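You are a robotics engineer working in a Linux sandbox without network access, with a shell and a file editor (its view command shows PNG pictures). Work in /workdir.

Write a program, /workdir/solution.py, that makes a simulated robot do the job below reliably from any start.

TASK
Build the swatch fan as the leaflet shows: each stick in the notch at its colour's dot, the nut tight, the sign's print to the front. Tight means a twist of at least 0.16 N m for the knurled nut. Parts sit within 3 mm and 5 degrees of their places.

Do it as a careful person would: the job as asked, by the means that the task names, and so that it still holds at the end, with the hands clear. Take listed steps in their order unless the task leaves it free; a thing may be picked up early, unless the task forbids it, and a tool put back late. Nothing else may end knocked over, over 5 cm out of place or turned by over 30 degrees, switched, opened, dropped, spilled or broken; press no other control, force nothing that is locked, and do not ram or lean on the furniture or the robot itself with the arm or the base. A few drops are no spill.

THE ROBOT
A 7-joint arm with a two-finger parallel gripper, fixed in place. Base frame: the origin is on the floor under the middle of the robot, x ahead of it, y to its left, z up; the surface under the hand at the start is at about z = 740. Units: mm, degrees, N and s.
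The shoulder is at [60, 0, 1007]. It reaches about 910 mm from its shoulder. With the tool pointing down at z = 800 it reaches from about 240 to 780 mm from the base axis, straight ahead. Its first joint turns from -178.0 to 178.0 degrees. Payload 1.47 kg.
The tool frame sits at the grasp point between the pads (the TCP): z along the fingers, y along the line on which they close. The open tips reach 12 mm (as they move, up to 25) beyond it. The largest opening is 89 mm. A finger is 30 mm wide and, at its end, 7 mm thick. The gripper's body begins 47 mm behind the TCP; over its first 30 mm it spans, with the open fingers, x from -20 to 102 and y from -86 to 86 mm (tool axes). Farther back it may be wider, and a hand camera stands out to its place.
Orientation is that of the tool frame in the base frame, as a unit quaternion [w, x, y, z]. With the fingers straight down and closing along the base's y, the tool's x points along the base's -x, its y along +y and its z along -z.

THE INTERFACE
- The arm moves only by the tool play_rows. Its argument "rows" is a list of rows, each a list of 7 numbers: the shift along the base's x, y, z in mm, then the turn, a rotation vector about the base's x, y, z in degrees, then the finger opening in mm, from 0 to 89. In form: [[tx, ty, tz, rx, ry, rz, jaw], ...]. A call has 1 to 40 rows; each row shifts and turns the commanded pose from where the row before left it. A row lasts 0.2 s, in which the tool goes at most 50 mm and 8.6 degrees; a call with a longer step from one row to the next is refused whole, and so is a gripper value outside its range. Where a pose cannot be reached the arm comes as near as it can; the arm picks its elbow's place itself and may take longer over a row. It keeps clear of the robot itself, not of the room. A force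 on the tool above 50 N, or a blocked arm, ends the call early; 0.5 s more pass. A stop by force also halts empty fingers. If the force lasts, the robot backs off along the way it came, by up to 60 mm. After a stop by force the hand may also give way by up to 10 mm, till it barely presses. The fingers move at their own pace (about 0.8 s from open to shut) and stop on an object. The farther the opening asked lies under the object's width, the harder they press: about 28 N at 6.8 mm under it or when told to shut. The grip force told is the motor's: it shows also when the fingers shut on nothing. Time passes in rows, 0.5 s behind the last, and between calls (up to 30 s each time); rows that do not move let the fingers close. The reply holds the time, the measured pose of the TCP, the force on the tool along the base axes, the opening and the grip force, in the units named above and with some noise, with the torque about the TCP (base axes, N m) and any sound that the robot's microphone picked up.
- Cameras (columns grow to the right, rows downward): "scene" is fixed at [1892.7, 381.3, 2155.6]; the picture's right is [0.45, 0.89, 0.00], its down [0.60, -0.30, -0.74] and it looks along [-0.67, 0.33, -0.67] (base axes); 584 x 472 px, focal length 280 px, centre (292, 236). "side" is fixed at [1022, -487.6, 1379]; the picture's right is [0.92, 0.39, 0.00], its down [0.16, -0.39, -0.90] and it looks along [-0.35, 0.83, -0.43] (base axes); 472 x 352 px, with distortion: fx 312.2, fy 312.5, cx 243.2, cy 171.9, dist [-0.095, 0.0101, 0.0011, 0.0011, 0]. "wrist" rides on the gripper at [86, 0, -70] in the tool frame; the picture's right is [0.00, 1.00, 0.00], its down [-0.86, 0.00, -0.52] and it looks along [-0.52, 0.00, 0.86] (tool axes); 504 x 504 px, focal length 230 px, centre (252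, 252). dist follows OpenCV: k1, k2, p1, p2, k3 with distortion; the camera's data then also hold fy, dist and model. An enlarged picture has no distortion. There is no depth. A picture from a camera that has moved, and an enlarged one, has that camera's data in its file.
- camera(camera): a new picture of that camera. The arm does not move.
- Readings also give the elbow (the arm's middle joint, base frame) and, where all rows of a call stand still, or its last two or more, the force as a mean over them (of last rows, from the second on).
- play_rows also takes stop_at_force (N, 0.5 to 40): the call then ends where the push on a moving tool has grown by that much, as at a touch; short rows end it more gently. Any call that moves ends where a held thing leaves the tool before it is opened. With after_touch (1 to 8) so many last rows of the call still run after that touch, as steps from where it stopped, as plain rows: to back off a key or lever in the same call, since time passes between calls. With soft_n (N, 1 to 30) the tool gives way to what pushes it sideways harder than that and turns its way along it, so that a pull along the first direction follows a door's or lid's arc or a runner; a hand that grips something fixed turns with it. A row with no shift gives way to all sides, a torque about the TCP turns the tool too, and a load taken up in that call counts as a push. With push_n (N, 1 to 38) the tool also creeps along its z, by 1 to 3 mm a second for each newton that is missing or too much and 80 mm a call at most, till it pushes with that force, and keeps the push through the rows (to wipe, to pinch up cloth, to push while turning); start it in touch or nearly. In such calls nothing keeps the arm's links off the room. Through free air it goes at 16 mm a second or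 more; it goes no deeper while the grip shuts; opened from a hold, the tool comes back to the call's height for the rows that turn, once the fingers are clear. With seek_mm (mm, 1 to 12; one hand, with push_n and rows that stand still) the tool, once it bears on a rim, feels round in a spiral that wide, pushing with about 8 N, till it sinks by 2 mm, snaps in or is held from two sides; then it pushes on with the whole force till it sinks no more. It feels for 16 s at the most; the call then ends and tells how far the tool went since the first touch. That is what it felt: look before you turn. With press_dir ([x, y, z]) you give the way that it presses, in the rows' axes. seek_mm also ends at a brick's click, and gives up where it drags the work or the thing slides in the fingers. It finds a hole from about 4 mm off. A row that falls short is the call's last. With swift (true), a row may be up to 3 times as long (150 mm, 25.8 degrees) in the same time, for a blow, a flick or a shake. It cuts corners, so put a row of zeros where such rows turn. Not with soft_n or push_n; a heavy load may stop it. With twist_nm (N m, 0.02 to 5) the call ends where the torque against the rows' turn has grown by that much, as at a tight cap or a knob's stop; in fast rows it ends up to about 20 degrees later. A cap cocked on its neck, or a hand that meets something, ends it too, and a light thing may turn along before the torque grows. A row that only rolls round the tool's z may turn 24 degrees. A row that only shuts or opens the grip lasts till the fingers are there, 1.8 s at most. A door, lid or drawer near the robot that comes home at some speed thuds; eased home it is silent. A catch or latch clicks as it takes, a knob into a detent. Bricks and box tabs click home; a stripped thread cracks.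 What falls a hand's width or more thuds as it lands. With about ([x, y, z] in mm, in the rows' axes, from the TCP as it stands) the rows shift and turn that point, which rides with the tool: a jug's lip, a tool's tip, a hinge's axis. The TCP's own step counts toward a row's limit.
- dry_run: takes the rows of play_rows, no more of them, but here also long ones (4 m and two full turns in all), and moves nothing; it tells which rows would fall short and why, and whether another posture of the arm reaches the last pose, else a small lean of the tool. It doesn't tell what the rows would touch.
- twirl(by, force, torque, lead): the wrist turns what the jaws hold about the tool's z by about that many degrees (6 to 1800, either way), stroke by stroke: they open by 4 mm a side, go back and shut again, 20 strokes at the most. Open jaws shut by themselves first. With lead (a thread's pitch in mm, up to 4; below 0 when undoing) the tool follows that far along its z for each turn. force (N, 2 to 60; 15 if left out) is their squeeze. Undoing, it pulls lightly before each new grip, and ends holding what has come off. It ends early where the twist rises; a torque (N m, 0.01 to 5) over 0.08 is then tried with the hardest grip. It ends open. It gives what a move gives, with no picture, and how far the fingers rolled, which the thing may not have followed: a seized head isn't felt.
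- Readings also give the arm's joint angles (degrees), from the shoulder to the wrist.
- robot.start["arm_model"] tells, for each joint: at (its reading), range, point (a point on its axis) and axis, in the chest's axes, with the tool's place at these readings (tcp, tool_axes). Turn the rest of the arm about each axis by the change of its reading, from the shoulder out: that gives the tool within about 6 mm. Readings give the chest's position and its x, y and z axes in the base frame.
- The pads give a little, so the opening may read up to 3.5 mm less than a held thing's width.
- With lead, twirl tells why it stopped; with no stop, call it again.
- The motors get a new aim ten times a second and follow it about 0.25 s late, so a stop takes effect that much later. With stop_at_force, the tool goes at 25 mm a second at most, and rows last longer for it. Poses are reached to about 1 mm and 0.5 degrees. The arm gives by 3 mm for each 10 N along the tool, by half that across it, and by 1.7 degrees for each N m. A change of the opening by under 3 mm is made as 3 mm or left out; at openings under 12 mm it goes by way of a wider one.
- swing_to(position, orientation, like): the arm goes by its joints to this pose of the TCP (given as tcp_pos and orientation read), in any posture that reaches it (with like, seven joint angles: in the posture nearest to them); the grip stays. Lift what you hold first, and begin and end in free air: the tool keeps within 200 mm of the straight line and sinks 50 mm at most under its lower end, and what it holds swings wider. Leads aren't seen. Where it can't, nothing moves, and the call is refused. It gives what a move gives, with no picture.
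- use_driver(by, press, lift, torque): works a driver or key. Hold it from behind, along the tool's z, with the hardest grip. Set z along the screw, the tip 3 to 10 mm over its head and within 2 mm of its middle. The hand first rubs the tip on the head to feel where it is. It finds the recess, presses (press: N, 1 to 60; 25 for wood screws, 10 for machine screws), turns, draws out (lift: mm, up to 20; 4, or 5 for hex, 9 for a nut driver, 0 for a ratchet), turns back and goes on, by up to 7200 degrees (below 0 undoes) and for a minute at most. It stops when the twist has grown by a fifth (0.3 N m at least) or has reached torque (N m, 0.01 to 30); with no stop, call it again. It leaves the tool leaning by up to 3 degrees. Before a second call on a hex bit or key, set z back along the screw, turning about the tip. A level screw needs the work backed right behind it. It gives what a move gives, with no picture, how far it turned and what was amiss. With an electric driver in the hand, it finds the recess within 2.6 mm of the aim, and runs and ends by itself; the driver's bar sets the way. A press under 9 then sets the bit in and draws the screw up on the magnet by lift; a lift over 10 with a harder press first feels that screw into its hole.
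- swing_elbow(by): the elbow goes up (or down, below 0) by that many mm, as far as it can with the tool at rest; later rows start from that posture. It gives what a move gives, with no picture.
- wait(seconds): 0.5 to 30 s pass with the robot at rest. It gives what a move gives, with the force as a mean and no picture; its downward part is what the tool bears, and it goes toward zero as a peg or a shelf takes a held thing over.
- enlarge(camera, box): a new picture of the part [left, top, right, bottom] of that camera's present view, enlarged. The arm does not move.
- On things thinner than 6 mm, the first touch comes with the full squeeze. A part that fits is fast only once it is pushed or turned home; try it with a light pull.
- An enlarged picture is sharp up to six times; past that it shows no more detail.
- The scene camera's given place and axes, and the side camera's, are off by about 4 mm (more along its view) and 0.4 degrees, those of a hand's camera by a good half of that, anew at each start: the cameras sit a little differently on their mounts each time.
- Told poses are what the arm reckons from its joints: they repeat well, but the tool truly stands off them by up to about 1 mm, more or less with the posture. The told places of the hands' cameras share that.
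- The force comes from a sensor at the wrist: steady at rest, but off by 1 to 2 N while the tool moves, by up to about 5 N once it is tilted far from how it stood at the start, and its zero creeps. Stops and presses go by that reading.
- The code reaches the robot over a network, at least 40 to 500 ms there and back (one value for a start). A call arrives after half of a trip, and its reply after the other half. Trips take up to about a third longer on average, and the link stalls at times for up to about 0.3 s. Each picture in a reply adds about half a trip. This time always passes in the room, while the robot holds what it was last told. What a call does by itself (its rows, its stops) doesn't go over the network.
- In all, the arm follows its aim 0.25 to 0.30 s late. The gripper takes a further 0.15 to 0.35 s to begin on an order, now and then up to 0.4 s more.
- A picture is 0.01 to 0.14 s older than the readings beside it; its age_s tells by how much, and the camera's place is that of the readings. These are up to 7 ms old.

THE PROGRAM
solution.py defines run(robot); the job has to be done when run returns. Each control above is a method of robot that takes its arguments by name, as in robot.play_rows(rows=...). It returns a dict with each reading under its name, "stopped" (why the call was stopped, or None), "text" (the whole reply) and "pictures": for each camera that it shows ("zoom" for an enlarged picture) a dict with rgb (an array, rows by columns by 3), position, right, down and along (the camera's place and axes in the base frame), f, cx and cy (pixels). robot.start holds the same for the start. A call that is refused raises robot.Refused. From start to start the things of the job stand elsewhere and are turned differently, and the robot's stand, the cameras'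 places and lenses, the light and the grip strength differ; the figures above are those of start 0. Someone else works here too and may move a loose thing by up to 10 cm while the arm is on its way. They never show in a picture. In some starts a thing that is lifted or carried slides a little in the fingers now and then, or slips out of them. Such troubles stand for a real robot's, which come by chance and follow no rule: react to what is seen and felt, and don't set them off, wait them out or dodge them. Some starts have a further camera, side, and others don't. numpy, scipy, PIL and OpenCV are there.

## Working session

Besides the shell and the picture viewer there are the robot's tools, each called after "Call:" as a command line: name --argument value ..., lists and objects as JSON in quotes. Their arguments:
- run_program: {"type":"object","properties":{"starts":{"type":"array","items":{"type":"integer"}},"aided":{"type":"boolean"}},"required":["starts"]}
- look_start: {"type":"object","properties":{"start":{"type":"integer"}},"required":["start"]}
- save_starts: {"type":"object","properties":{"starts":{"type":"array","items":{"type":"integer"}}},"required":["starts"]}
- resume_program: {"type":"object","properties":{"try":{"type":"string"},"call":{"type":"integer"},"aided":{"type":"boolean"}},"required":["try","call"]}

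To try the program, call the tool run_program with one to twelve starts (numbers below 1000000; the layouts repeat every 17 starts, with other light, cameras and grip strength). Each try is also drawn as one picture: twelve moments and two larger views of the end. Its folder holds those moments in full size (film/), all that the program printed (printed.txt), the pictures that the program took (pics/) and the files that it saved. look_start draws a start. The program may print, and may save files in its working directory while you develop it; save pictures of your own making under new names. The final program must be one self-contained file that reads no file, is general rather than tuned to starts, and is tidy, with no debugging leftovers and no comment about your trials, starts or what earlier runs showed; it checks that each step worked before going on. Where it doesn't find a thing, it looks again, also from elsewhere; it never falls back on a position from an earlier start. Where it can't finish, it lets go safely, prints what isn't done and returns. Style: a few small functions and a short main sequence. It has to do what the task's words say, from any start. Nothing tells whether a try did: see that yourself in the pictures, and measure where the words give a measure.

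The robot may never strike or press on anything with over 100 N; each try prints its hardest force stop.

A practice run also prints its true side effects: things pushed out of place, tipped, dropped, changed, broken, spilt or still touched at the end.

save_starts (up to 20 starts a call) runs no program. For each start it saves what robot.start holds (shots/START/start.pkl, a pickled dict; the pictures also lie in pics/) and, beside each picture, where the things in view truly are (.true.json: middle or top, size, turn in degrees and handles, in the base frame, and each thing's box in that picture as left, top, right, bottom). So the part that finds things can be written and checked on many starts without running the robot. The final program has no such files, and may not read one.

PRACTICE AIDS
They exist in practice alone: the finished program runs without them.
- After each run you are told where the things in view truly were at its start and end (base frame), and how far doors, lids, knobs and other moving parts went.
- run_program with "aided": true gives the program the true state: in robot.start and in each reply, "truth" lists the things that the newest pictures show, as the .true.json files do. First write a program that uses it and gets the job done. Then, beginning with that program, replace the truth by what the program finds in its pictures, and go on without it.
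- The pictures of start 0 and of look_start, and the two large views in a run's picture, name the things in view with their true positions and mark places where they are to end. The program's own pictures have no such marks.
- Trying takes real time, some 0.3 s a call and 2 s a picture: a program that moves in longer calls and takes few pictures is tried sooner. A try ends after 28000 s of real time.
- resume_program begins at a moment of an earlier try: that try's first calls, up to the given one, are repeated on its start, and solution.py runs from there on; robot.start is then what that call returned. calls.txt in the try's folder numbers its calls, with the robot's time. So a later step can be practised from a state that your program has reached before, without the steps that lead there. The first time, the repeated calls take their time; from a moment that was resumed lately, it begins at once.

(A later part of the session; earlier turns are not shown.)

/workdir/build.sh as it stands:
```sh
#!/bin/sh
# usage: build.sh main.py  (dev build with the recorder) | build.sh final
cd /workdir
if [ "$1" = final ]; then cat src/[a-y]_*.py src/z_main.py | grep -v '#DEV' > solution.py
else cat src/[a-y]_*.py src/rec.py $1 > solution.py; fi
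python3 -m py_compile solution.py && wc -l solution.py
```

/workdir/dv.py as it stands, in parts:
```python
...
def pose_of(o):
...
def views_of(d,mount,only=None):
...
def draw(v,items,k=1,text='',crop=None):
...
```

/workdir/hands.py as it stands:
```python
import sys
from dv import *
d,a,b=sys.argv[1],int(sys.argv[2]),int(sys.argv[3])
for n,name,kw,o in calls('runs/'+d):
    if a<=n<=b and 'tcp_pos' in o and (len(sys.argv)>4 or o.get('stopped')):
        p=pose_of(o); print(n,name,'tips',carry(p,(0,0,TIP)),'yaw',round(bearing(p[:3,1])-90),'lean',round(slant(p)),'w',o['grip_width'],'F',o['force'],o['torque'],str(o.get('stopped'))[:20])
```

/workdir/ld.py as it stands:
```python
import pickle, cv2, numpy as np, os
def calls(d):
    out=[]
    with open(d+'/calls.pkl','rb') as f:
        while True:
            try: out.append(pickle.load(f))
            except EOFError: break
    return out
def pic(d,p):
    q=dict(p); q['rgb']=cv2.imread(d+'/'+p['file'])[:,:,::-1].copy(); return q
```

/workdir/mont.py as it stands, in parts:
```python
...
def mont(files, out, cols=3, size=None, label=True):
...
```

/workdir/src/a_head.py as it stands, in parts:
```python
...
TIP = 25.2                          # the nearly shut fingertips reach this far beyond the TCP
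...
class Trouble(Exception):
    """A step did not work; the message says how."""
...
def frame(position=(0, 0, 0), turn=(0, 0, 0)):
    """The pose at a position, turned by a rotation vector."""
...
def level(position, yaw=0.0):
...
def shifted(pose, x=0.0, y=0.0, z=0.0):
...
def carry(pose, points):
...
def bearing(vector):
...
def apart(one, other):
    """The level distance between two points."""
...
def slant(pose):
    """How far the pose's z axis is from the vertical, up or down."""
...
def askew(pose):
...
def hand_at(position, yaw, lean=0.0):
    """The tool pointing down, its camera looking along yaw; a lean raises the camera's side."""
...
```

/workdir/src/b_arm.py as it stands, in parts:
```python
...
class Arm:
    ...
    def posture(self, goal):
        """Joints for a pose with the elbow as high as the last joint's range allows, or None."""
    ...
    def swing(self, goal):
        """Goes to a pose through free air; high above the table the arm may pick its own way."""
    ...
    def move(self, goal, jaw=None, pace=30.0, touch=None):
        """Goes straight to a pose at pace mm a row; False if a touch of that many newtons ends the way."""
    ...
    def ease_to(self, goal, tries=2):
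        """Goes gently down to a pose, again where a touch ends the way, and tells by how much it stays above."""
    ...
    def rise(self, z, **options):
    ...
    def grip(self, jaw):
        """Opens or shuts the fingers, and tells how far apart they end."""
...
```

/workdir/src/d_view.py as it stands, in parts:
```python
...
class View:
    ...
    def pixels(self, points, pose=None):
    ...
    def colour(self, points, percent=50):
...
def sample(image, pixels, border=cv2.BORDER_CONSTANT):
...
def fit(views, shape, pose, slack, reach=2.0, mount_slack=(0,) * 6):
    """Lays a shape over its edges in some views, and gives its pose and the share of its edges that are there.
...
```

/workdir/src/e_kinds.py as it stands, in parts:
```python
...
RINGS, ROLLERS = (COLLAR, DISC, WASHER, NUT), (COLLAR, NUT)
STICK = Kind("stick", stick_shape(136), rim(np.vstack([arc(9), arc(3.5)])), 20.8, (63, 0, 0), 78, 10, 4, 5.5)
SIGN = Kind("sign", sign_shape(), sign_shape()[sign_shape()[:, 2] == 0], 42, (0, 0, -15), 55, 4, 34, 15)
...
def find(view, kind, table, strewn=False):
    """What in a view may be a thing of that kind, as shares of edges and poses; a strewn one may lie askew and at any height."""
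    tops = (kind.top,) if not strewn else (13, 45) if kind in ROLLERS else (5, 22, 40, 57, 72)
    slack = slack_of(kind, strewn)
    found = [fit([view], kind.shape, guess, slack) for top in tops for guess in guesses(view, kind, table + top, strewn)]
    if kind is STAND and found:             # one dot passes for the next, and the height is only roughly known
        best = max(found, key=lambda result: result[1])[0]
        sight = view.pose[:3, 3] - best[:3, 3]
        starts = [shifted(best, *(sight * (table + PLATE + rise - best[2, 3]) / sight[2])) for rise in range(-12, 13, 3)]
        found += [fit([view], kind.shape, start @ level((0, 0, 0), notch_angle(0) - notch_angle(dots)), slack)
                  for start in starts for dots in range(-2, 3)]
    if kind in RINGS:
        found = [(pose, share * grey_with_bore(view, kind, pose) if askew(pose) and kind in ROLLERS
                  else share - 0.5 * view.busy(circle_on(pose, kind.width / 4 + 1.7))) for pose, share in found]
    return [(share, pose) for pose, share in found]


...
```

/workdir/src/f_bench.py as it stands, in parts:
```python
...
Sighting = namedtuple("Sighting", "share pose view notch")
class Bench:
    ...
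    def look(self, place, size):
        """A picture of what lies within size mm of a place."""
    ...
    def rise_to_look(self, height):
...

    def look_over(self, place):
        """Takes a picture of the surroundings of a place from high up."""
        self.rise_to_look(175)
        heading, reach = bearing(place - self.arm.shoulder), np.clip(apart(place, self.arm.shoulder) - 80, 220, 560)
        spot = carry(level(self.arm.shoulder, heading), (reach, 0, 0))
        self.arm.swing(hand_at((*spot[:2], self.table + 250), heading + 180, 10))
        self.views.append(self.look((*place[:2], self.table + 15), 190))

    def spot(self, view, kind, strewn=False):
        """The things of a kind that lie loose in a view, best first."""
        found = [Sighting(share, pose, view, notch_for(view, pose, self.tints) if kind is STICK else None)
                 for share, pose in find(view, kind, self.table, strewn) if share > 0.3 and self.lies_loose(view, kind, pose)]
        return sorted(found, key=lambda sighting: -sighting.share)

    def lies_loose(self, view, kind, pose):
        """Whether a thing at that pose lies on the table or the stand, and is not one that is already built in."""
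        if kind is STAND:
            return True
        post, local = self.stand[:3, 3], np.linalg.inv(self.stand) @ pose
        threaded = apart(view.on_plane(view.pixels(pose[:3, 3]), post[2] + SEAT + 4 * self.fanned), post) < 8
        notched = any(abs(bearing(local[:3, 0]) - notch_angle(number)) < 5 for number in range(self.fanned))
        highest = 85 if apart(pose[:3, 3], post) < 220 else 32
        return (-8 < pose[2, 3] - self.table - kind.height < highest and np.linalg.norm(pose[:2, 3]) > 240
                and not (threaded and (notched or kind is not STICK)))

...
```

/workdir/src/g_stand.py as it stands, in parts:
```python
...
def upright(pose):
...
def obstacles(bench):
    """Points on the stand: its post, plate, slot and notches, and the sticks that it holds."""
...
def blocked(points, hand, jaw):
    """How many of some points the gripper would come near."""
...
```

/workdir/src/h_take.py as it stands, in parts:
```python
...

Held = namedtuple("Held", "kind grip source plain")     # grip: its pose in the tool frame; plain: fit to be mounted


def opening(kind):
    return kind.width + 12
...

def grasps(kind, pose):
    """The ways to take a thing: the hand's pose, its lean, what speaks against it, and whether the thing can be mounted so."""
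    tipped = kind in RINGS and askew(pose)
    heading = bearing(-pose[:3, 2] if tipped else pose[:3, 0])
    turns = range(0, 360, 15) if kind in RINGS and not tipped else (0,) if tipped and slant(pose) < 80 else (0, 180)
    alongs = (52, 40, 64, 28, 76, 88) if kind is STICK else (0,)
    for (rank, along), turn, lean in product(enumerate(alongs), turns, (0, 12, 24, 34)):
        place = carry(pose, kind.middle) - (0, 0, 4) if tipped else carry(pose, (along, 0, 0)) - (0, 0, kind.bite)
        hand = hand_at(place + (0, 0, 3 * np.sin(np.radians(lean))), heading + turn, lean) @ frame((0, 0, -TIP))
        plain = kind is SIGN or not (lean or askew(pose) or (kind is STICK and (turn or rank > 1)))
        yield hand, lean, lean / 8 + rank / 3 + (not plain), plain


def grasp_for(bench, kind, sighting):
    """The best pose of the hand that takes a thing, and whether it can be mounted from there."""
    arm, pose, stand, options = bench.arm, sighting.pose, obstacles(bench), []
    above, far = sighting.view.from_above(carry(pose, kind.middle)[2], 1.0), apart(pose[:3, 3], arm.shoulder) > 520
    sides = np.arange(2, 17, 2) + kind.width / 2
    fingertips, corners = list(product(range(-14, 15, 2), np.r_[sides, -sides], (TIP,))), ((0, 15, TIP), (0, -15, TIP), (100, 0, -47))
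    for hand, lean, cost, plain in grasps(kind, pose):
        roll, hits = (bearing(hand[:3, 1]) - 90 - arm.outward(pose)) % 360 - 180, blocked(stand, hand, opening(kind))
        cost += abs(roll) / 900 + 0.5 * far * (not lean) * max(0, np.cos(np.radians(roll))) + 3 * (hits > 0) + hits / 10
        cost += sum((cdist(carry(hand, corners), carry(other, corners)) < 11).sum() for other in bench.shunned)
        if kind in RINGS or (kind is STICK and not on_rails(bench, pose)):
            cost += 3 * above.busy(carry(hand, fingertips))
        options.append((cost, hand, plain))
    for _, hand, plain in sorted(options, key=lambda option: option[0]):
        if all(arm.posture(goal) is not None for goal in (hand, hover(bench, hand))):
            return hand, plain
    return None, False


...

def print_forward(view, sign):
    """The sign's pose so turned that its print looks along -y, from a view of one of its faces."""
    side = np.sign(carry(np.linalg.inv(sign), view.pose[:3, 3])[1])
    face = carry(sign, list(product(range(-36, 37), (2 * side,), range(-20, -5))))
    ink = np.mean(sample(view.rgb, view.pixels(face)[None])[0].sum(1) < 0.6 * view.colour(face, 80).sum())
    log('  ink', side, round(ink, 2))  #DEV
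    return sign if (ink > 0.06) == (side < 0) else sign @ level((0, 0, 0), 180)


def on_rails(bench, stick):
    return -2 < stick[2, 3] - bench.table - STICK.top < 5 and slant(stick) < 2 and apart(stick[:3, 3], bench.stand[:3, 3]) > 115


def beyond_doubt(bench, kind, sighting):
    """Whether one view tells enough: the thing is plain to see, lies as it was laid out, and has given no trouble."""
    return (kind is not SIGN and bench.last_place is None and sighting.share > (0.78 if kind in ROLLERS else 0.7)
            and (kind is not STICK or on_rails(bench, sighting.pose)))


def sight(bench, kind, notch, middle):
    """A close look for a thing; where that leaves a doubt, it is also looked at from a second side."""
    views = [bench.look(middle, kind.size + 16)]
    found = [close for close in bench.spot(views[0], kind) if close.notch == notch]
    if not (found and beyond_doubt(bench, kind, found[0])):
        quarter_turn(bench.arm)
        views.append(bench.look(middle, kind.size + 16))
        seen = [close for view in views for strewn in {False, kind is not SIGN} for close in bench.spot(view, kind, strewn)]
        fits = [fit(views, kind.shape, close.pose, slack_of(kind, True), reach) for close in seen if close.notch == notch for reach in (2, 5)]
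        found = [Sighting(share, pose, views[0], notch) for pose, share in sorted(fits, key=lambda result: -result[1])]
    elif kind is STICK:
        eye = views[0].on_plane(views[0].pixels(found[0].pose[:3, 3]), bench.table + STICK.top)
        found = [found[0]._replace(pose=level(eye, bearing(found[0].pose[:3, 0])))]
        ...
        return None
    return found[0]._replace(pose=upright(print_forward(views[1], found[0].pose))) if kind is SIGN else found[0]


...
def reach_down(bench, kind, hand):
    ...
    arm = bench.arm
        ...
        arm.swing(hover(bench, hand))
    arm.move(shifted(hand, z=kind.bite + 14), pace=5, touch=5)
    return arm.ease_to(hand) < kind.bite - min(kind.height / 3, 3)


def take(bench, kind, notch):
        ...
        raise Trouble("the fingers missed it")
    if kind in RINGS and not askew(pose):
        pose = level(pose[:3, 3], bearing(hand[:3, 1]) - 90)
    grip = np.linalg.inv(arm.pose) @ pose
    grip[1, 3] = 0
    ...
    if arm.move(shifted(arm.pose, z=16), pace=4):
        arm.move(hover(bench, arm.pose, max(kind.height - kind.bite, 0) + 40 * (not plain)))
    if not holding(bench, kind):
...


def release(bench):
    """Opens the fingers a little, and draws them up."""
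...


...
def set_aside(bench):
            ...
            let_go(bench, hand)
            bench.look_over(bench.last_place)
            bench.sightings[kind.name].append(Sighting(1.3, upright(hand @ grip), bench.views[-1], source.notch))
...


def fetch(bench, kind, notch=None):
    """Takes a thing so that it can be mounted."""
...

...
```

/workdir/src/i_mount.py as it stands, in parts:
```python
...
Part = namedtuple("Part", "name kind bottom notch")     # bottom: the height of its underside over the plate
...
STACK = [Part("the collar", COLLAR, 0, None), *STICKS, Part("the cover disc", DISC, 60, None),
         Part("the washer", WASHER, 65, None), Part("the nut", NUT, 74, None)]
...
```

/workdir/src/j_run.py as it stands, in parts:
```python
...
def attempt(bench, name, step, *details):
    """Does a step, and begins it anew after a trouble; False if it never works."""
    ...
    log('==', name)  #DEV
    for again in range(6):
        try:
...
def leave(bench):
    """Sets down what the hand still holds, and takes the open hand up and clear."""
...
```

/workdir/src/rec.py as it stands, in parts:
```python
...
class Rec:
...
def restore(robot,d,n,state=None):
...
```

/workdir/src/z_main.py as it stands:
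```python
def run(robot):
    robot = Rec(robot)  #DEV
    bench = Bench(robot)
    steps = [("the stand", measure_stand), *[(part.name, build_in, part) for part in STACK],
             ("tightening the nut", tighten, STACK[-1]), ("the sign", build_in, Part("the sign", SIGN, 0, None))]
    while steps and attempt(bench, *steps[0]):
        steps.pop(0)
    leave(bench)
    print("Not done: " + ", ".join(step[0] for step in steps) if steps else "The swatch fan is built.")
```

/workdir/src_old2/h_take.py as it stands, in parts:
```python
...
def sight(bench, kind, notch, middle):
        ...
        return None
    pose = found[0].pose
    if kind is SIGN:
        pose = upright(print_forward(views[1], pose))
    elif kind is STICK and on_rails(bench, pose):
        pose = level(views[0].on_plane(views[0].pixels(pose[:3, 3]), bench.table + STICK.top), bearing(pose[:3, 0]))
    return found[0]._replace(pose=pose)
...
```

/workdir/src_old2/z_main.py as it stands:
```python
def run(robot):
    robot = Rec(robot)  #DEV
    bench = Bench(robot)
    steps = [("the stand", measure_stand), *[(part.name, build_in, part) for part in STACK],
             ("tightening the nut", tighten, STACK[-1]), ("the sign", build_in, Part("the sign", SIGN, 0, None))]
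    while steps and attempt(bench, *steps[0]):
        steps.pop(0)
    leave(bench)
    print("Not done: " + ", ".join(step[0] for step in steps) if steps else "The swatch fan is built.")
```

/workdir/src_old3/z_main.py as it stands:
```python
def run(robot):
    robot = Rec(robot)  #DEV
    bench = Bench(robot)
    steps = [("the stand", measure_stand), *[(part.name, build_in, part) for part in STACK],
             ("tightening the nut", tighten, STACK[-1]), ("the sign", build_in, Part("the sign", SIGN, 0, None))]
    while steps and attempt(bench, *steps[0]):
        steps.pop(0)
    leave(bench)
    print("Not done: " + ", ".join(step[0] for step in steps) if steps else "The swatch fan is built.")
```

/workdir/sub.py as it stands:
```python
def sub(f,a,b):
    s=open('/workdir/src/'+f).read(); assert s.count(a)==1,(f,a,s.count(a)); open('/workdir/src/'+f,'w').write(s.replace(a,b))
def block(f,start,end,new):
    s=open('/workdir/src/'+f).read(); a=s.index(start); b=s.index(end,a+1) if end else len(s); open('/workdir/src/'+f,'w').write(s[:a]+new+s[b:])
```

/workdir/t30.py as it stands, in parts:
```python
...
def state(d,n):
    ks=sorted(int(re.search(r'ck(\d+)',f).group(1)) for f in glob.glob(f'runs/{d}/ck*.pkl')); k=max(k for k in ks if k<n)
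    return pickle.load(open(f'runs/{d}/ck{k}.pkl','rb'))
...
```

```bash
cd /workdir && python - <<'E'
from sub import *
sub('e_kinds.py','(13, 45) if kind in ROLLERS','(13, 42, 70) if kind in ROLLERS')
block('f_bench.py','    def look_over','    def spot','''    def look_over(self, place, sides=(0,)):
        """Takes pictures of the surroundings of a place from high up: from above it, or aslant from its sides."""
        self.rise_to_look(175)
        heading = bearing(place - self.arm.shoulder)
        for side in sides:
            reach = np.clip(apart(place, self.arm.shoulder) - 80 - 100 * abs(side), 220, 560)
            spot = carry(level(self.arm.shoulder, heading), (reach, 140 * side, 0))
            self.arm.swing(hand_at((*spot[:2], self.table + 250), heading + 180, 10 + 21 * abs(side)))
            self.views.append(self.look((*place[:2], self.table + 15), 190))

''')
sub('f_bench.py','highest = 85 if apart(pose[:3, 3], post) < 220 else 32','highest = 85 if apart(carry(pose, kind.middle), post) < 150 else 32')
sub('j_run.py','        bench.look_over(bench.last_place)','        bench.look_over(bench.last_place, (-1, 0, 1))')
block('h_take.py','def grasps','def grasp_for','''def grasps(kind, pose):
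    """The ways to take a thing: the hand's pose, its lean, what speaks against it, and whether the thing can be mounted so."""
    tipped, flipped = kind in RINGS and slant(pose) > 25, kind is STICK and pose[2, 2] < 0
    face = pose @ FLIP if flipped else pose
    if tipped:
        face = level(carry(pose, kind.middle) + (0, 0, kind.bite - 4), bearing(-pose[:3, 2]))
    turns = range(0, 360, 15) if kind in RINGS and not tipped else (0,) if tipped and slant(pose) < 80 else (0, 180)
    alongs = (52, 40, 64, 28, 76, 88) if kind is STICK else (0,)
    for (rank, along), turn, lean in product(enumerate(alongs), turns, (0, 12, 24, 34, 55)):
        tips = hand_at((along, 0, 3 * np.sin(np.radians(lean)) - kind.bite), turn, lean)
        plain = kind is SIGN or not (lean or tipped or flipped or (kind is STICK and (turn or rank > 1)))
        cost = rank / 3 + (0 if plain or (flipped and turn and lean == 55) else 1 + lean / 8)
        yield (face if slant(face) > 4 else upright(face)) @ tips @ frame((0, 0, -TIP)), lean, cost, plain


''')
sub('h_take.py','''plain: fit to be mounted
''','''plain: fit to be mounted
FLIP = frame((0, 0, -4), (180, 0, 0))                   # turns a stick over where it lies
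ON_TIP = frame((136, 0, -2), (0, 70, 0)) @ frame((-136, 0, 2))     # stands it on its tip, about to fall back face up
''')
block('h_take.py','def print_forward','def on_rails','''def ink(view, pose, spots):
    """The share of some spots of a thing that are printed dark."""
    points = carry(pose, list(spots))
    return np.mean(sample(view.rgb, view.pixels(points)[None])[0].sum(1) < 0.62 * view.colour(points, 80).sum())


def labelled(view, stick):
    return ink(view, stick, product(np.arange(22, 59, 0.5), np.arange(-3, 3.1, 0.5), (0,))) > 0.02


def print_forward(view, sign):
    """The sign's pose so turned that its print looks along -y, from a view of one of its faces."""
    side = np.sign(carry(np.linalg.inv(sign), view.pose[:3, 3])[1])
    printed = ink(view, sign, product(range(-36, 37), (2 * side,), range(-20, -5))) > 0.06
    return upright(sign if printed == (side < 0) else sign @ level((0, 0, 0), 180))


''')
sub('h_take.py','''and (kind is not STICK or on_rails(bench, sighting.pose)))''','''and (kind is not STICK or (on_rails(bench, sighting.pose) and labelled(sighting.view, sighting.pose))))''')
sub('h_take.py','''    return found[0]._replace(pose=upright(print_forward(views[1], found[0].pose))) if kind is SIGN else found[0]
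''','''    pose = found[0].pose
    if kind is STICK and not any(labelled(view, pose) for view in views):
        pose = pose @ FLIP
    return found[0]._replace(pose=print_forward(views[1], pose) if kind is SIGN else pose)
''')
sub('h_take.py','arm.move(shifted(hand, z=kind.bite + 14), pace=5, touch=5)','arm.move(hand @ frame((0, 0, -kind.bite - 14)), pace=5, touch=5)')
sub('h_take.py','''    if kind in RINGS and not askew(pose):
        pose = level(pose[:3, 3], bearing(hand[:3, 1]) - 90)
''','''    if kind in RINGS and plain:
        pose = shifted(hand, *(pose - hand)[:3, 3]) @ frame(turn=(0, 180, 0))
''')
sub('h_take.py','40 * (not plain)))','40 * (askew(pose) or not plain)))')
block('h_take.py','def release','def fetch','''def release(bench, margin=7):
    """Opens the fingers a little, and draws them up."""
    arm, (kind, grip, _, _) = bench.arm, bench.held
    arm.grip(kind.width + margin)
    bench.last_place, bench.held = carry(arm.pose @ grip, kind.middle), None
    arm.move(shifted(arm.pose, z=12), pace=4)
    arm.rise(bench.travel)


def resting_hands(bench):
    """Poses of the hand that would set down what it holds, the best first; a thing with the wrong side up is tipped over."""
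    arm, (kind, grip, source, _) = bench.arm, bench.held
    if kind is SIGN:
        return [source.pose @ np.linalg.inv(grip)]
    if kind is STICK:
        plate = [bench.stand @ level((97 * side, -33, 4), 90 + 90 * side) for side in (-1, 1)]
        places = [place for place in sorted(bench.free_places, key=lambda place: apart(place[:3, 3], source.pose[:3, 3])) + plate
                  if arm.posture(hand_at(carry(place, (60, 0, 20)), bearing(place[:3, 0]))) is not None]
        if source.pose[2, 2] < 0:
            places = [place @ ON_TIP for place in plate] + [place @ FLIP for place in places]
        hands = [hand for hand in places @ np.linalg.inv(grip) if hand[2, 2] < -0.5]
    else:
        lean, hands = np.clip((np.degrees(np.arctan2(grip[0, 2], -grip[2, 2])) + 60) % 180 - 60, 0, 55), []
        for turn, x in product((0, 45, -45, 90, -90), (-76, 76)):
            spot = carry(bench.stand, (x, -36, kind.height / 2 - 2))
            hand = hand_at((0, 0, 0), bearing(spot - arm.shoulder) + 180 + turn, lean)
            hands.append(shifted(hand, *(spot - carry(hand @ grip, kind.middle))))
    return sorted(hands, key=lambda hand: blocked(obstacles(bench), shifted(hand, z=6), opening(kind)))


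def set_aside(bench):
    """Puts what the hand holds where it can be taken plainly, and notes that as the place to look for it first."""
    arm, (kind, grip, source, _) = bench.arm, bench.held
    for hand in resting_hands(bench):
        above = shifted(hand, z=bench.travel + 60 - hand[2, 3])
        if arm.posture(hand) is not None and arm.posture(above) is not None:
            arm.swing(above)
            if arm.move(shifted(hand, z=16), pace=5, touch=5):
                arm.ease_to(hand, 1)
            release(bench, 12)
            bench.look_over(bench.last_place)
            if kind is not STICK or not askew(hand @ grip):
                bench.sightings[kind.name].append(Sighting(1.3, upright(hand @ grip), bench.views[-1], source.notch))
            return
    raise Trouble("there is no place to set it down")


''')
E
sed -n '/def set_aside/,/def fetch/p' src_old3/h_take.py | head -3; cat mains/sign.py | head -30; grep -n "==.*@" runs/017_start46/log.txt | sed -n '9,11p'; grep -n -A6 INJECT runs/017_start46/log.txt | head -8 | cut -c1-120;  grep -n -A3 INJECT runs/017_start36/log.txt | tail -4 | cut -c1-120; grep "==.*@" runs/017_start36/log.txt | tail -1
```

```text
def set_aside(bench):
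    """Puts what the hand holds where it can be taken plainly, and notes that as the place to look for it first."""
    kind, grip, source, _ = bench.held
def run(robot):
    robot=Rec(robot); bench=Bench(robot)
    measure_stand(bench); checkpoint(bench,'stand')
    for part in (PARTS[0],PARTS[-1]):
        log('==',part.name)
        try: build_in(bench,part)
        except Trouble as t: log('TROUBLE',t); print(t); break
        checkpoint(bench,part.name)
        if part.kind is SIGN: print_forward(bench,seat_of(bench,part,0))
308:== the purple stick @ 229
337:== the blue stick @ 249
440:== the teal stick @ 335
375:INJECT the teal stick 0.6 [309.3 512.8 875.6]
376-#282 511.5s/649 play_rows {'rows': (3, [21.4, -28.9, 0.1, 0.0, 0.0, 0.0], 15)} [330.2, 484.4, 875.6] [61, 21, 0, 104
377-#283 513.0s/651 play_rows {'rows': (2, [0.0, 0.0, 0.0, 0.0, 0.0, 0.0], 2.0)} [330.2, 484.3, 875.2] [61, 21, 0, 104, 
378-TROUBLE the teal stick injected drop
379-#284 513.8s/652 play_rows {'rows': (1, [0.0, 0.0, 19.8, 0.0, 0.0, 0.0], 2.0)} [330.2, 484.0, 894.3] [61, 20, 0, 103,
380-#285 514.7s/653 play_rows {'rows': (1, [0.0, 0.0, 20.5, 0.0, 0.0, 0.0], 2.0)} [330.0, 483.5, 915.6] [61, 18, 0, 101,
381-#286 516.2s/654 play_rows {'rows': (2, [0.0, 0.0, 0.0, 0.0, 0.0, 0.0], 0.0)} [330.5, 483.6, 915.2] [61, 18, 0, 101, 
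--
591:INJECT the cover disc 0.8 [452.6 387.5 874.7]
592-#443 837.5s/1134 play_rows {'rows': (3, [31.6, -17.3, 0.0, 0.0, 0.0, 0.0], 41)} [483.9, 370.1, 875.1] [43, 22, -2, 1
593-#444 839.0s/1136 play_rows {'rows': (2, [0.0, 0.0, 0.0, 0.0, 0.0, 0.0], 28.0)} [484.2, 369.8, 875.1] [43, 22, -2, 10
594-TROUBLE the cover disc injected drop
== the black stick @ 432
```

```bash
cd /workdir && python - <<'E'
from sub import *
sub('h_take.py','(face if slant(face) > 4 else upright(face))','(face if askew(face) else upright(face))')
sub('h_take.py','''        hands = [hand for hand in places @ np.linalg.inv(grip) if hand[2, 2] < -0.5]
''','''        hands = [hand for place in places if (hand := place @ np.linalg.inv(grip))[2, 2] < -0.5]
''')
E
cat > mkres.py <<'E'
import sys,glob,re,os
d,call,name=sys.argv[1],int(sys.argv[2]),sys.argv[3]; count=int(sys.argv[4]) if len(sys.argv)>4 else 1
ck=max(k for k in (int(re.search(r'ck(\d+)',f).group(1)) for f in glob.glob(f'runs/{d}/ck*.pkl')) if k<=call)
open('mains/res.py','w').write(f'''

def run(robot):
    robot = Rec(robot)
    bench = restore(robot, {d!r}, {ck})
    bench.arm.jaw = bench.arm.reading['grip_width']
    steps = [*[(part.name, build_in, part) for part in STACK], ("tightening the nut", tighten, STACK[-1]), ("the sign", build_in, Part("the sign", SIGN, 0, None))]
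    i = [s[0] for s in steps].index({name!r}); first=[{call!=ck}]
    def step(bench, *a):
        if first and first.pop():
            bench.last_place = carry(bench.arm.pose, (0, 0, 20)); raise Trouble('resumed')
        return steps[i][1](bench, *a)
    ok = attempt(bench, steps[i][0], step, steps[i][2])
    for s in steps[i+1:i+{count}]: ok = ok and attempt(bench, *s)
    leave(bench); print(ok)
''')
os.system('./build.sh mains/res.py')
E
python mkres.py 017_start46 283 "the teal stick"
```

```text
1304 solution.py
```

Call:
resume_program --try "017_start46" --call 283

```text
start 46: the program ran to its end; ended at 898 s after 190 calls; force stops 0; side effects: none; picture: runs/018_start46/film.png
truly, at the start (base frame, mm): swatch fan stand middle [370.0, 400.0, 787.0], turned -51.0 degrees; spacer collar middle [52.0, 599.0, 746.0], turned 74.0 degrees; white swatch stick middle [540.0, 257.0, 760.0], turned -42.0 degrees; beige swatch stick middle [192.0, 710.0, 760.0], turned -46.0 degrees; yellow swatch stick middle [641.0, 167.0, 760.0], turned -42.0 degrees; orange swatch stick middle [254.0, 644.0, 760.0], turned -46.0 degrees; red swatch stick middle [607.0, 197.0, 760.0], turned -42.0 degrees; pink swatch stick middle [130.0, 775.0, 760.0], turned -46.0 degrees; purple swatch stick middle [285.0, 612.0, 760.0], turned -46.0 degrees; blue swatch stick middle [674.0, 137.0, 760.0], turned -42.0 degrees; teal swatch stick middle [161.0, 742.0, 760.0], turned -46.0 degrees; green swatch stick middle [506.0, 287.0, 760.0], turned -42.0 degrees; brown swatch stick middle [223.0, 677.0, 760.0], turned -46.0 degrees; black swatch stick middle [573.0, 227.0, 760.0], turned -42.0 degrees; cover disc middle [128.0, 618.0, 759.0], turned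 -46.0 degrees; shade sign middle [547.0, 104.0, 765.0], turned -42.0 degrees
truly, at the end (base frame, mm): swatch fan stand middle [370.0, 400.0, 787.0], turned -51.0 degrees; spacer collar middle [359.0, 391.0, 760.0], turned 67.0 degrees; white swatch stick middle [328.0, 447.0, 769.0], turned 29.0 degrees; beige swatch stick middle [343.0, 453.0, 773.0], turned 15.0 degrees; yellow swatch stick middle [360.0, 455.0, 777.0], turned 0.0 degrees; orange swatch stick middle [375.0, 453.0, 782.0], turned -14.0 degrees; red swatch stick middle [391.0, 447.0, 786.0], turned -30.0 degrees; pink swatch stick middle [403.0, 438.0, 790.0], turned -44.0 degrees; purple swatch stick middle [413.0, 425.0, 794.0], turned -58.0 degrees; blue swatch stick middle [419.0, 411.0, 798.0], turned -73.0 degrees; teal swatch stick middle [314.0, 383.0, 757.0], turned -141.0 degrees; green swatch stick middle [506.0, 287.0, 760.0], turned -42.0 degrees; brown swatch stick middle [223.0, 677.0, 760.0], turned -46.0 degrees; black swatch stick middle [573.0, 227.0, 760.0], turned -42.0 degrees; cover disc middle [128.0, 618.0, 759.0], turned -46.0 degrees; shade sign middle [547.0, 104.0, 765.0], turned -42.0 degrees
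Trouble with the teal stick: resumed
Trouble with the teal stick: the fingers missed it
Trouble with the teal stick: the fingers missed it
Trouble with the teal stick: something is in the fingers' way
Trouble with the teal stick: something is in the fingers' way
Trouble with the teal stick: the fingers missed it
False
```

```bash
cd /workdir && grep -E "TROUBLE|^sight|^guess" runs/018_start46/log.txt | cut -c1-130; python - <<'E'
from dv import *
prev=None
for n,name,kw,o in calls('runs/018_start46'):
    if name=='play_rows' and 'tcp_pos' in o:
        still=not np.any(np.array(kw['rows'])[:,:6]); p=pose_of(o)
        if (still and p[2,3]<840) or o.get('stopped'): print(n,'tips',carry(p,(0,0,TIP)),'yaw',round(bearing(p[:3,1])-90),'lean',round(slant(p)),'w',o['grip_width'],kw['rows'][0][6],'F',o['force'],str(o.get('stopped'))[:12])
E
```

```text
TROUBLE the teal stick resumed
guess 0.7 [114.45 697.44 760.87] 0 True
sight stick 8 [159.49 741.49 760.94] []
guess 0.86 [307.66 502.42 783.41] 20 True
sight stick 8 [356.21 536.33 761.91] [(0.81, array([301.59, 499.12, 793.22]), 34.9, 21), (0.81, array([301.59, 499.12, 793.22]), 3
TROUBLE the teal stick the fingers missed it
guess 0.81 [318.58 506.77 764.11] 18 True
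sight stick 8 [367.37 541.79 745.07] []
guess 0.71 [293.58 519.86 762.84] 18 True
sight stick 8 [344.62 551.92 744.49] [(0.75, array([305.52, 499.15, 792.68]), 36.1, 20), (0.75, array([305.52, 499.15, 792.7 ]), 3
TROUBLE the teal stick the fingers missed it
guess 0.71 [293.58 519.86 762.84] 18 True
sight stick 8 [344.62 551.92 744.49] [(0.81, array([307.04, 500.53, 791.  ]), 35.8, 20), (0.81, array([307.04, 500.53, 791.  ]), 3
guess 1.3 [238.73 567.75 756.6 ] 0 True
sight stick 8 [284.19 611.37 756.6 ] [(0.88, array([238.95, 568.59, 761.08]), 44.0, 1), (0.88, array([238.95, 568.59, 761.08]), 44
TROUBLE the teal stick something is in the fingers' way
guess 0.91 [238.35 568.24 759.46] 0 True
sight stick 8 [283.61 612.06 759.01] [(0.9, array([238.78, 568.48, 760.6 ]), 44.0, 0), (0.9, array([238.78, 568.48, 760.6 ]), 44.0
TROUBLE the teal stick something is in the fingers' way
guess 0.93 [238.48 568.29 759.66] 0 True
sight stick 8 [283.83 612.02 759.17] [(0.94, array([239.06, 568.12, 760.88]), 44.0, 1), (0.94, array([239.05, 568.09, 760.8 ]), 44
guess 0.82 [278.38 438.09 754.38] 0 True
sight stick 8 [318.04 389.14 754.5 ] [(0.81, array([279.64, 437.35, 757.79]), -51.0, 6), (0.81, array([279.64, 437.35, 757.79]), -
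TROUBLE the teal stick the fingers missed it
32 tips [322.42 513.35 779.83] yaw -146 lean 34 w 17.7 2.0 F [0.3, -0.8, 0.4] None
33 tips [322.12 513.45 780.23] yaw -146 lean 34 w 22.1 22.0 F [-0.2, -0.1, 1.0] None
63 tips [324.69 513.62 782.53] yaw -145 lean 35 w 22.1 22.0 F [0.0, -0.7, 0.8] stopped in r
64 tips [324.79 513.52 782.53] yaw -145 lean 35 w 22.1 22.0 F [0.2, -0.8, 0.7] stopped in r
65 tips [324.79 513.52 782.43] yaw -145 lean 35 w 17.7 2.0 F [0.6, -0.7, 0.1] None
66 tips [324.49 513.62 782.73] yaw -145 lean 35 w 22.1 22.0 F [-0.3, -0.3, 0.7] None
85 tips [327.4  514.74 776.43] yaw 35 lean 20 w 9.9 2.0 F [0.6, -0.6, 0.5] None
90 tips [258.85 587.88 757.1 ] yaw 44 lean 0 w 9.9 2.0 F [0.6, -0.7, 0.9] stopped in r
91 tips [258.75 587.88 757.1 ] yaw 44 lean 0 w 22.1 22.0 F [0.6, -0.5, 0.3] None
108 tips [265.35 593.55 768.05] yaw -136 lean 55 w 22.1 22.0 F [1.4, -0.2, 0.4] stopped in r
109 tips [266.79 596.08 765.73] yaw -136 lean 55 w 22.1 22.0 F [1.0, -0.4, 0.2] stopped in r
133 tips [257.63 586.87 765.66] yaw -136 lean 55 w 22.1 22.0 F [0.6, -1.0, 0.4] stopped in r
134 tips [257.53 586.97 765.56] yaw -136 lean 55 w 22.1 22.0 F [0.5, -0.9, 0.2] stopped in r
158 tips [284.08 611.37 760.21] yaw -136 lean 55 w 22.1 22.0 F [0.9, -0.8, 1.2] stopped in r
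159 tips [284.04 611.42 760.21] yaw -136 lean 55 w 22.1 22.0 F [0.8, -0.4, 1.0] stopped in r
160 tips [283.94 611.42 760.21] yaw -136 lean 55 w 9.9 2.0 F [0.8, -0.7, 0.4] None
167 tips [340.11 361.93 824.6 ] yaw -51 lean 54 w 22.1 22.0 F [0.7, -0.7, 0.5] None
185 tips [312.5 397.1 756.2] yaw -51 lean 0 w 22.1 22.0 F [0.7, -0.7, 0.8] stopped in r
186 tips [312.67 397.11 756.2 ] yaw -51 lean 0 w 22.1 22.0 F [0.7, -0.2, 0.7] stopped in r
187 tips [312.55 396.78 756.9 ] yaw -51 lean 0 w 0.0 2.0 F [0.0, -1.1, 3.0] None
188 tips [313.01 397.5  757.6 ] yaw -51 lean 0 w 22.1 22.0 F [1.1, 0.0, 3.4] None
```

View /workdir/runs/018_start46/film.png

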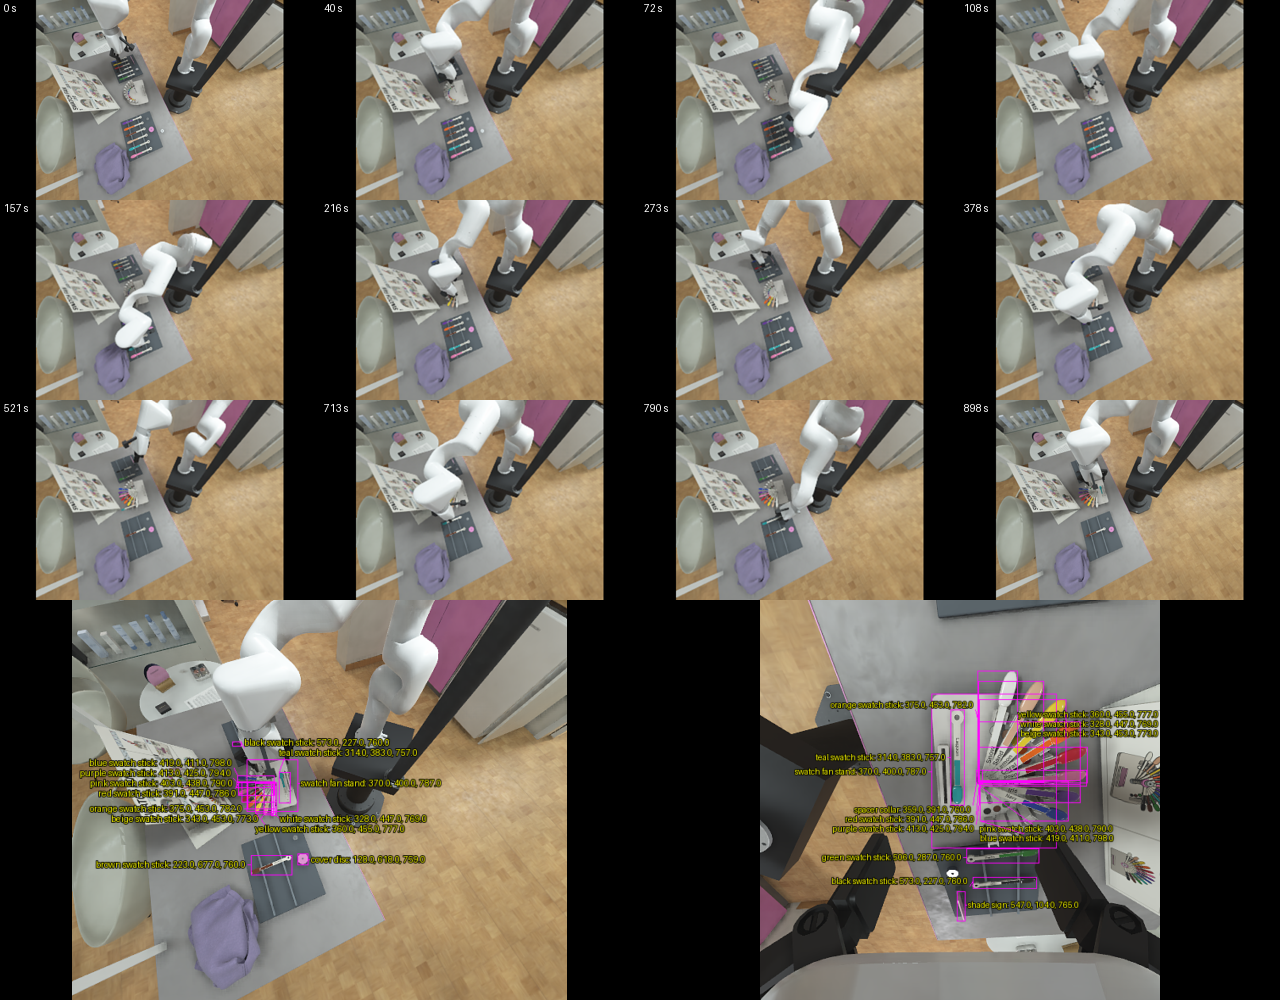

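```bash
cd /workdir && python hands.py 018_start46 182 190 all; python - <<'E'
from t30 import *
st=state('017_start46',283); S=st['stand']; print(S[:3,3],bearing(S[:3,0]))
print(carry(np.linalg.inv(S),[(279.64,437.35,757.79),(312.5,397.1,756.2),(314,383,757)]))
ns=[n for n,name,kw,o in calls('runs/018_start46') if name=='enlarge'][-2:]
vs=views_of('runs/018_start46',st['mount'],ns)
p,s=fit(list(vs.values()),STICK.shape,level((279.64,437.35,757.79),-51),(4,4,4,10,10,4),2); print(s,p)
mont([draw(v,[(STICK.shape,p)],1.2) for v in vs.values()],'v/a.png',2)
E
```

```text
183 swing_to tips [312.42 397.95 849.8 ] yaw -51 lean 0 w 22.1 F [0.7, -0.6, 0.2] [0.06, 0.09, 0.02] None
184 play_rows tips [312.52 395.95 771.5 ] yaw -51 lean 0 w 22.1 F [0.8, -0.6, 0.5] [0.06, 0.11, 0.03] None
185 play_rows tips [312.5 397.1 756.2] yaw -51 lean 0 w 22.1 F [0.7, -0.7, 0.8] [0.06, 0.09, 0.03] stopped in row 13: t
186 play_rows tips [312.67 397.11 756.2 ] yaw -51 lean 0 w 22.1 F [0.7, -0.2, 0.7] [0.03, 0.1, 0.02] stopped in row 3: th
187 play_rows tips [312.55 396.78 756.9 ] yaw -51 lean 0 w 0.0 F [0.0, -1.1, 3.0] [0.05, 0.06, 0.03] None
188 play_rows tips [313.01 397.5  757.6 ] yaw -51 lean 0 w 22.1 F [1.1, 0.0, 3.4] [0.0, 0.1, 0.02] None
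189 play_rows tips [312.6  396.89 928.7 ] yaw -51 lean 0 w 22.1 F [0.8, -0.5, 0.5] [0.05, 0.12, 0.02] None
190 play_rows tips [312.6  396.79 928.5 ] yaw -51 lean 0 w 88.7 F [0.7, -0.7, 0.5] [0.08, 0.1, 0.03] None
[358.81 391.47 753.8 ] -51.099201419034415
[[-85.42 -32.81   3.99]
 [-33.46 -32.51   2.4 ]
 [-21.55 -40.2    3.2 ]]
0.8163434442877482 [[  0.63   0.77  -0.06 279.64]
 [ -0.78   0.63  -0.07 437.35]
 [ -0.01   0.09   1.   757.8 ]
 [  0.     0.     0.     1.  ]]
```

View /workdir/v/a.png

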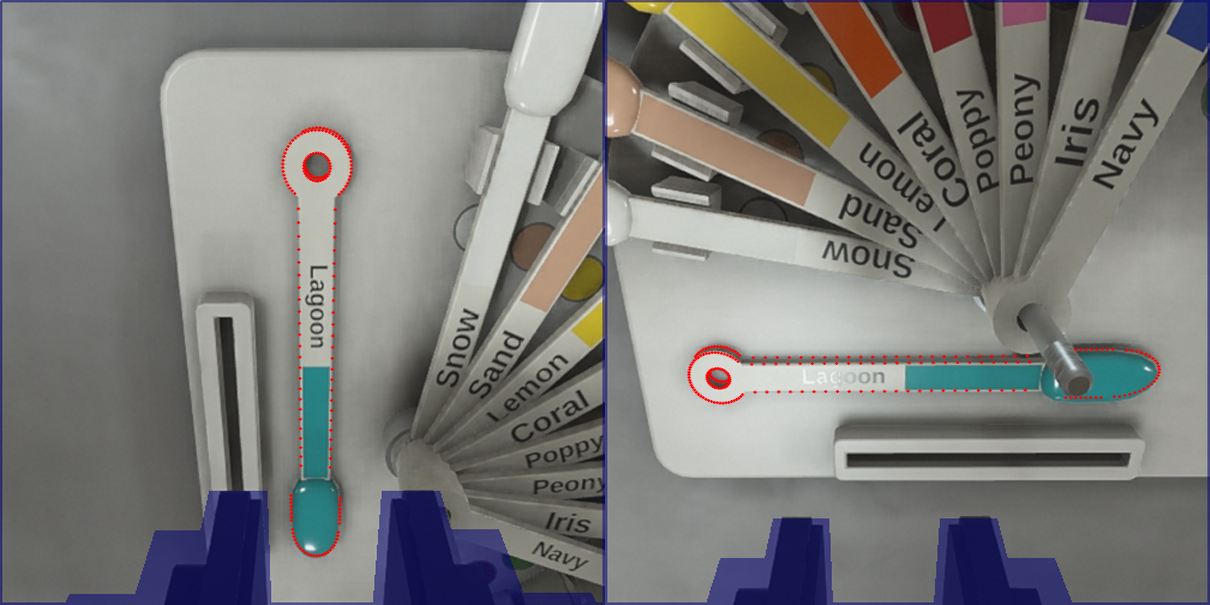

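```bash
cd /workdir && python - <<'E'
from sub import *
block('h_take.py','def grasps','def grasp_for','''def grasps(kind, pose):
    """The ways to take a thing: the hand's pose, its lean, what speaks against it, and whether the thing can be mounted so."""
    def hand(along, turn, lean):
        tips = hand_at((along, 0, 3 * np.sin(np.radians(lean)) - kind.bite), turn, lean)
        return (face if askew(face) else upright(face)) @ tips @ frame((0, 0, -TIP))

    tipped, flipped = kind in RINGS and slant(pose) > 25, kind is STICK and pose[2, 2] < 0
    face = pose @ FLIP if flipped else pose
    if tipped:
        face = level(carry(pose, kind.middle) + (0, 0, kind.bite - 4), bearing(-pose[:3, 2]))
    if flipped and not askew(pose):
        yield hand(76, 180, 55), 55, 0, False           # held so, it can be turned end over end
    turns = range(0, 360, 15) if kind in RINGS and not tipped else (0,) if tipped and slant(pose) < 80 else (0, 180)
    for (rank, along), turn, lean in product(enumerate((52, 40, 64, 76, 28, 88) if kind is STICK else (0,)), turns, (0, 12, 24, 34)):
        plain = kind is SIGN or not (lean or tipped or flipped or (kind is STICK and (turn or rank > 1)))
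        yield hand(along, turn, lean), lean, lean / 8 + rank / 3 + (not plain), plain


''')
sub('h_take.py','level((97 * side, -33, 4), 90 + 90 * side)','level((102 * side, -28, 4), 90 + 90 * side)')
sub('j_run.py','for again in range(6)','for again in range(8)')
E
python mkres.py 017_start46 283 "the teal stick"
```

```text
1307 solution.py
```

Call:
resume_program --try "017_start46" --call 283

```text
start 46: the program ran to its end; ended at 784 s after 130 calls; force stops 0; side effects: none; picture: runs/019_start46/film.png
truly, at the start (base frame, mm): swatch fan stand middle [370.0, 400.0, 787.0], turned -51.0 degrees; spacer collar middle [52.0, 599.0, 746.0], turned 74.0 degrees; white swatch stick middle [540.0, 257.0, 760.0], turned -42.0 degrees; beige swatch stick middle [192.0, 710.0, 760.0], turned -46.0 degrees; yellow swatch stick middle [641.0, 167.0, 760.0], turned -42.0 degrees; orange swatch stick middle [254.0, 644.0, 760.0], turned -46.0 degrees; red swatch stick middle [607.0, 197.0, 760.0], turned -42.0 degrees; pink swatch stick middle [130.0, 775.0, 760.0], turned -46.0 degrees; purple swatch stick middle [285.0, 612.0, 760.0], turned -46.0 degrees; blue swatch stick middle [674.0, 137.0, 760.0], turned -42.0 degrees; teal swatch stick middle [161.0, 742.0, 760.0], turned -46.0 degrees; green swatch stick middle [506.0, 287.0, 760.0], turned -42.0 degrees; brown swatch stick middle [223.0, 677.0, 760.0], turned -46.0 degrees; black swatch stick middle [573.0, 227.0, 760.0], turned -42.0 degrees; cover disc middle [128.0, 618.0, 759.0], turned -46.0 degrees; shade sign middle [547.0, 104.0, 765.0], turned -42.0 degrees
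truly, at the end (base frame, mm): swatch fan stand middle [370.0, 401.0, 787.0], turned -51.0 degrees; spacer collar middle [359.0, 391.0, 760.0], turned 67.0 degrees; white swatch stick middle [328.0, 447.0, 769.0], turned 29.0 degrees; beige swatch stick middle [343.0, 454.0, 773.0], turned 15.0 degrees; yellow swatch stick middle [360.0, 455.0, 777.0], turned 0.0 degrees; orange swatch stick middle [375.0, 453.0, 781.0], turned -15.0 degrees; red swatch stick middle [390.0, 446.0, 786.0], turned -30.0 degrees; pink swatch stick middle [402.0, 437.0, 790.0], turned -44.0 degrees; purple swatch stick middle [412.0, 425.0, 794.0], turned -59.0 degrees; blue swatch stick middle [419.0, 411.0, 798.0], turned -73.0 degrees; teal swatch stick middle [423.0, 394.0, 802.0], turned -88.0 degrees; green swatch stick middle [506.0, 287.0, 760.0], turned -42.0 degrees; brown swatch stick middle [223.0, 677.0, 760.0], turned -46.0 degrees; black swatch stick middle [573.0, 227.0, 760.0], turned -42.0 degrees; cover disc middle [128.0, 618.0, 759.0], turned -46.0 degrees; shade sign middle [547.0, 104.0, 765.0], turned -42.0 degrees
Trouble with the teal stick: resumed
Trouble with the teal stick: something is in the fingers' way
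True
```

```bash
cd /workdir && python mkres.py 017_start36 444 "the cover disc"
```

```text
1307 solution.py
```

Call:
resume_program --try "017_start36" --call 444

```text
start 36: the program ran to its end; ended at 968 s after 67 calls; force stops 0; side effects: none; picture: runs/020_start36/film.png
truly, at the start (base frame, mm): swatch fan stand middle [498.0, 363.0, 787.0], turned 58.0 degrees; white swatch stick middle [647.0, 210.0, 760.0], turned -32.0 degrees; yellow swatch stick middle [761.0, 138.0, 760.0], turned -32.0 degrees; orange swatch stick middle [349.0, 537.0, 760.0], turned -48.0 degrees; red swatch stick middle [723.0, 162.0, 760.0], turned -32.0 degrees; purple swatch stick middle [379.0, 504.0, 760.0], turned -48.0 degrees; blue swatch stick middle [800.0, 114.0, 760.0], turned -32.0 degrees; green swatch stick middle [609.0, 234.0, 760.0], turned -32.0 degrees; black swatch stick middle [685.0, 186.0, 760.0], turned -32.0 degrees; cover disc middle [222.0, 514.0, 759.0], turned -48.0 degrees; steel washer middle [276.0, 455.0, 761.0], turned -48.0 degrees; shade sign middle [680.0, 60.0, 765.0], turned -32.0 degrees; knurled nut middle [583.0, 121.0, 755.0], turned -32.0 degrees; right swatch fan board middle [690.0, 151.0, 750.0], turned -32.0 degrees
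truly, at the end (base frame, mm): swatch fan stand middle [498.0, 363.0, 787.0], turned 58.0 degrees; spacer collar middle [510.0, 356.0, 760.0], turned 80.0 degrees; white swatch stick middle [468.0, 309.0, 769.0], turned 138.0 degrees; beige swatch stick middle [458.0, 321.0, 773.0], turned 124.0 degrees; yellow swatch stick middle [451.0, 335.0, 777.0], turned 109.0 degrees; orange swatch stick middle [448.0, 351.0, 781.0], turned 95.0 degrees; red swatch stick middle [447.0, 366.0, 786.0], turned 81.0 degrees; pink swatch stick middle [453.0, 382.0, 790.0], turned 65.0 degrees; purple swatch stick middle [461.0, 395.0, 794.0], turned 51.0 degrees; blue swatch stick middle [473.0, 407.0, 798.0], turned 36.0 degrees; teal swatch stick middle [486.0, 414.0, 802.0], turned 22.0 degrees; green swatch stick middle [501.0, 419.0, 806.0], turned 7.0 degrees; brown swatch stick middle [518.0, 419.0, 810.0], turned -7.0 degrees; black swatch stick middle [534.0, 414.0, 814.0], turned -22.0 degrees; cover disc middle [511.0, 356.0, 816.0], turned 170.0 degrees; steel washer middle [276.0, 455.0, 761.0], turned -48.0 degrees
truly, parts that move: nail bar stool seat turns from 0 (shut) to 360 (open) degrees: 0 at the start, 0 to 0 on the way, 0 at the end
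Trouble with the cover disc: resumed
True
```

```bash
cd /workdir && ./build.sh src/z_main.py
```

```text
1301 solution.py
```

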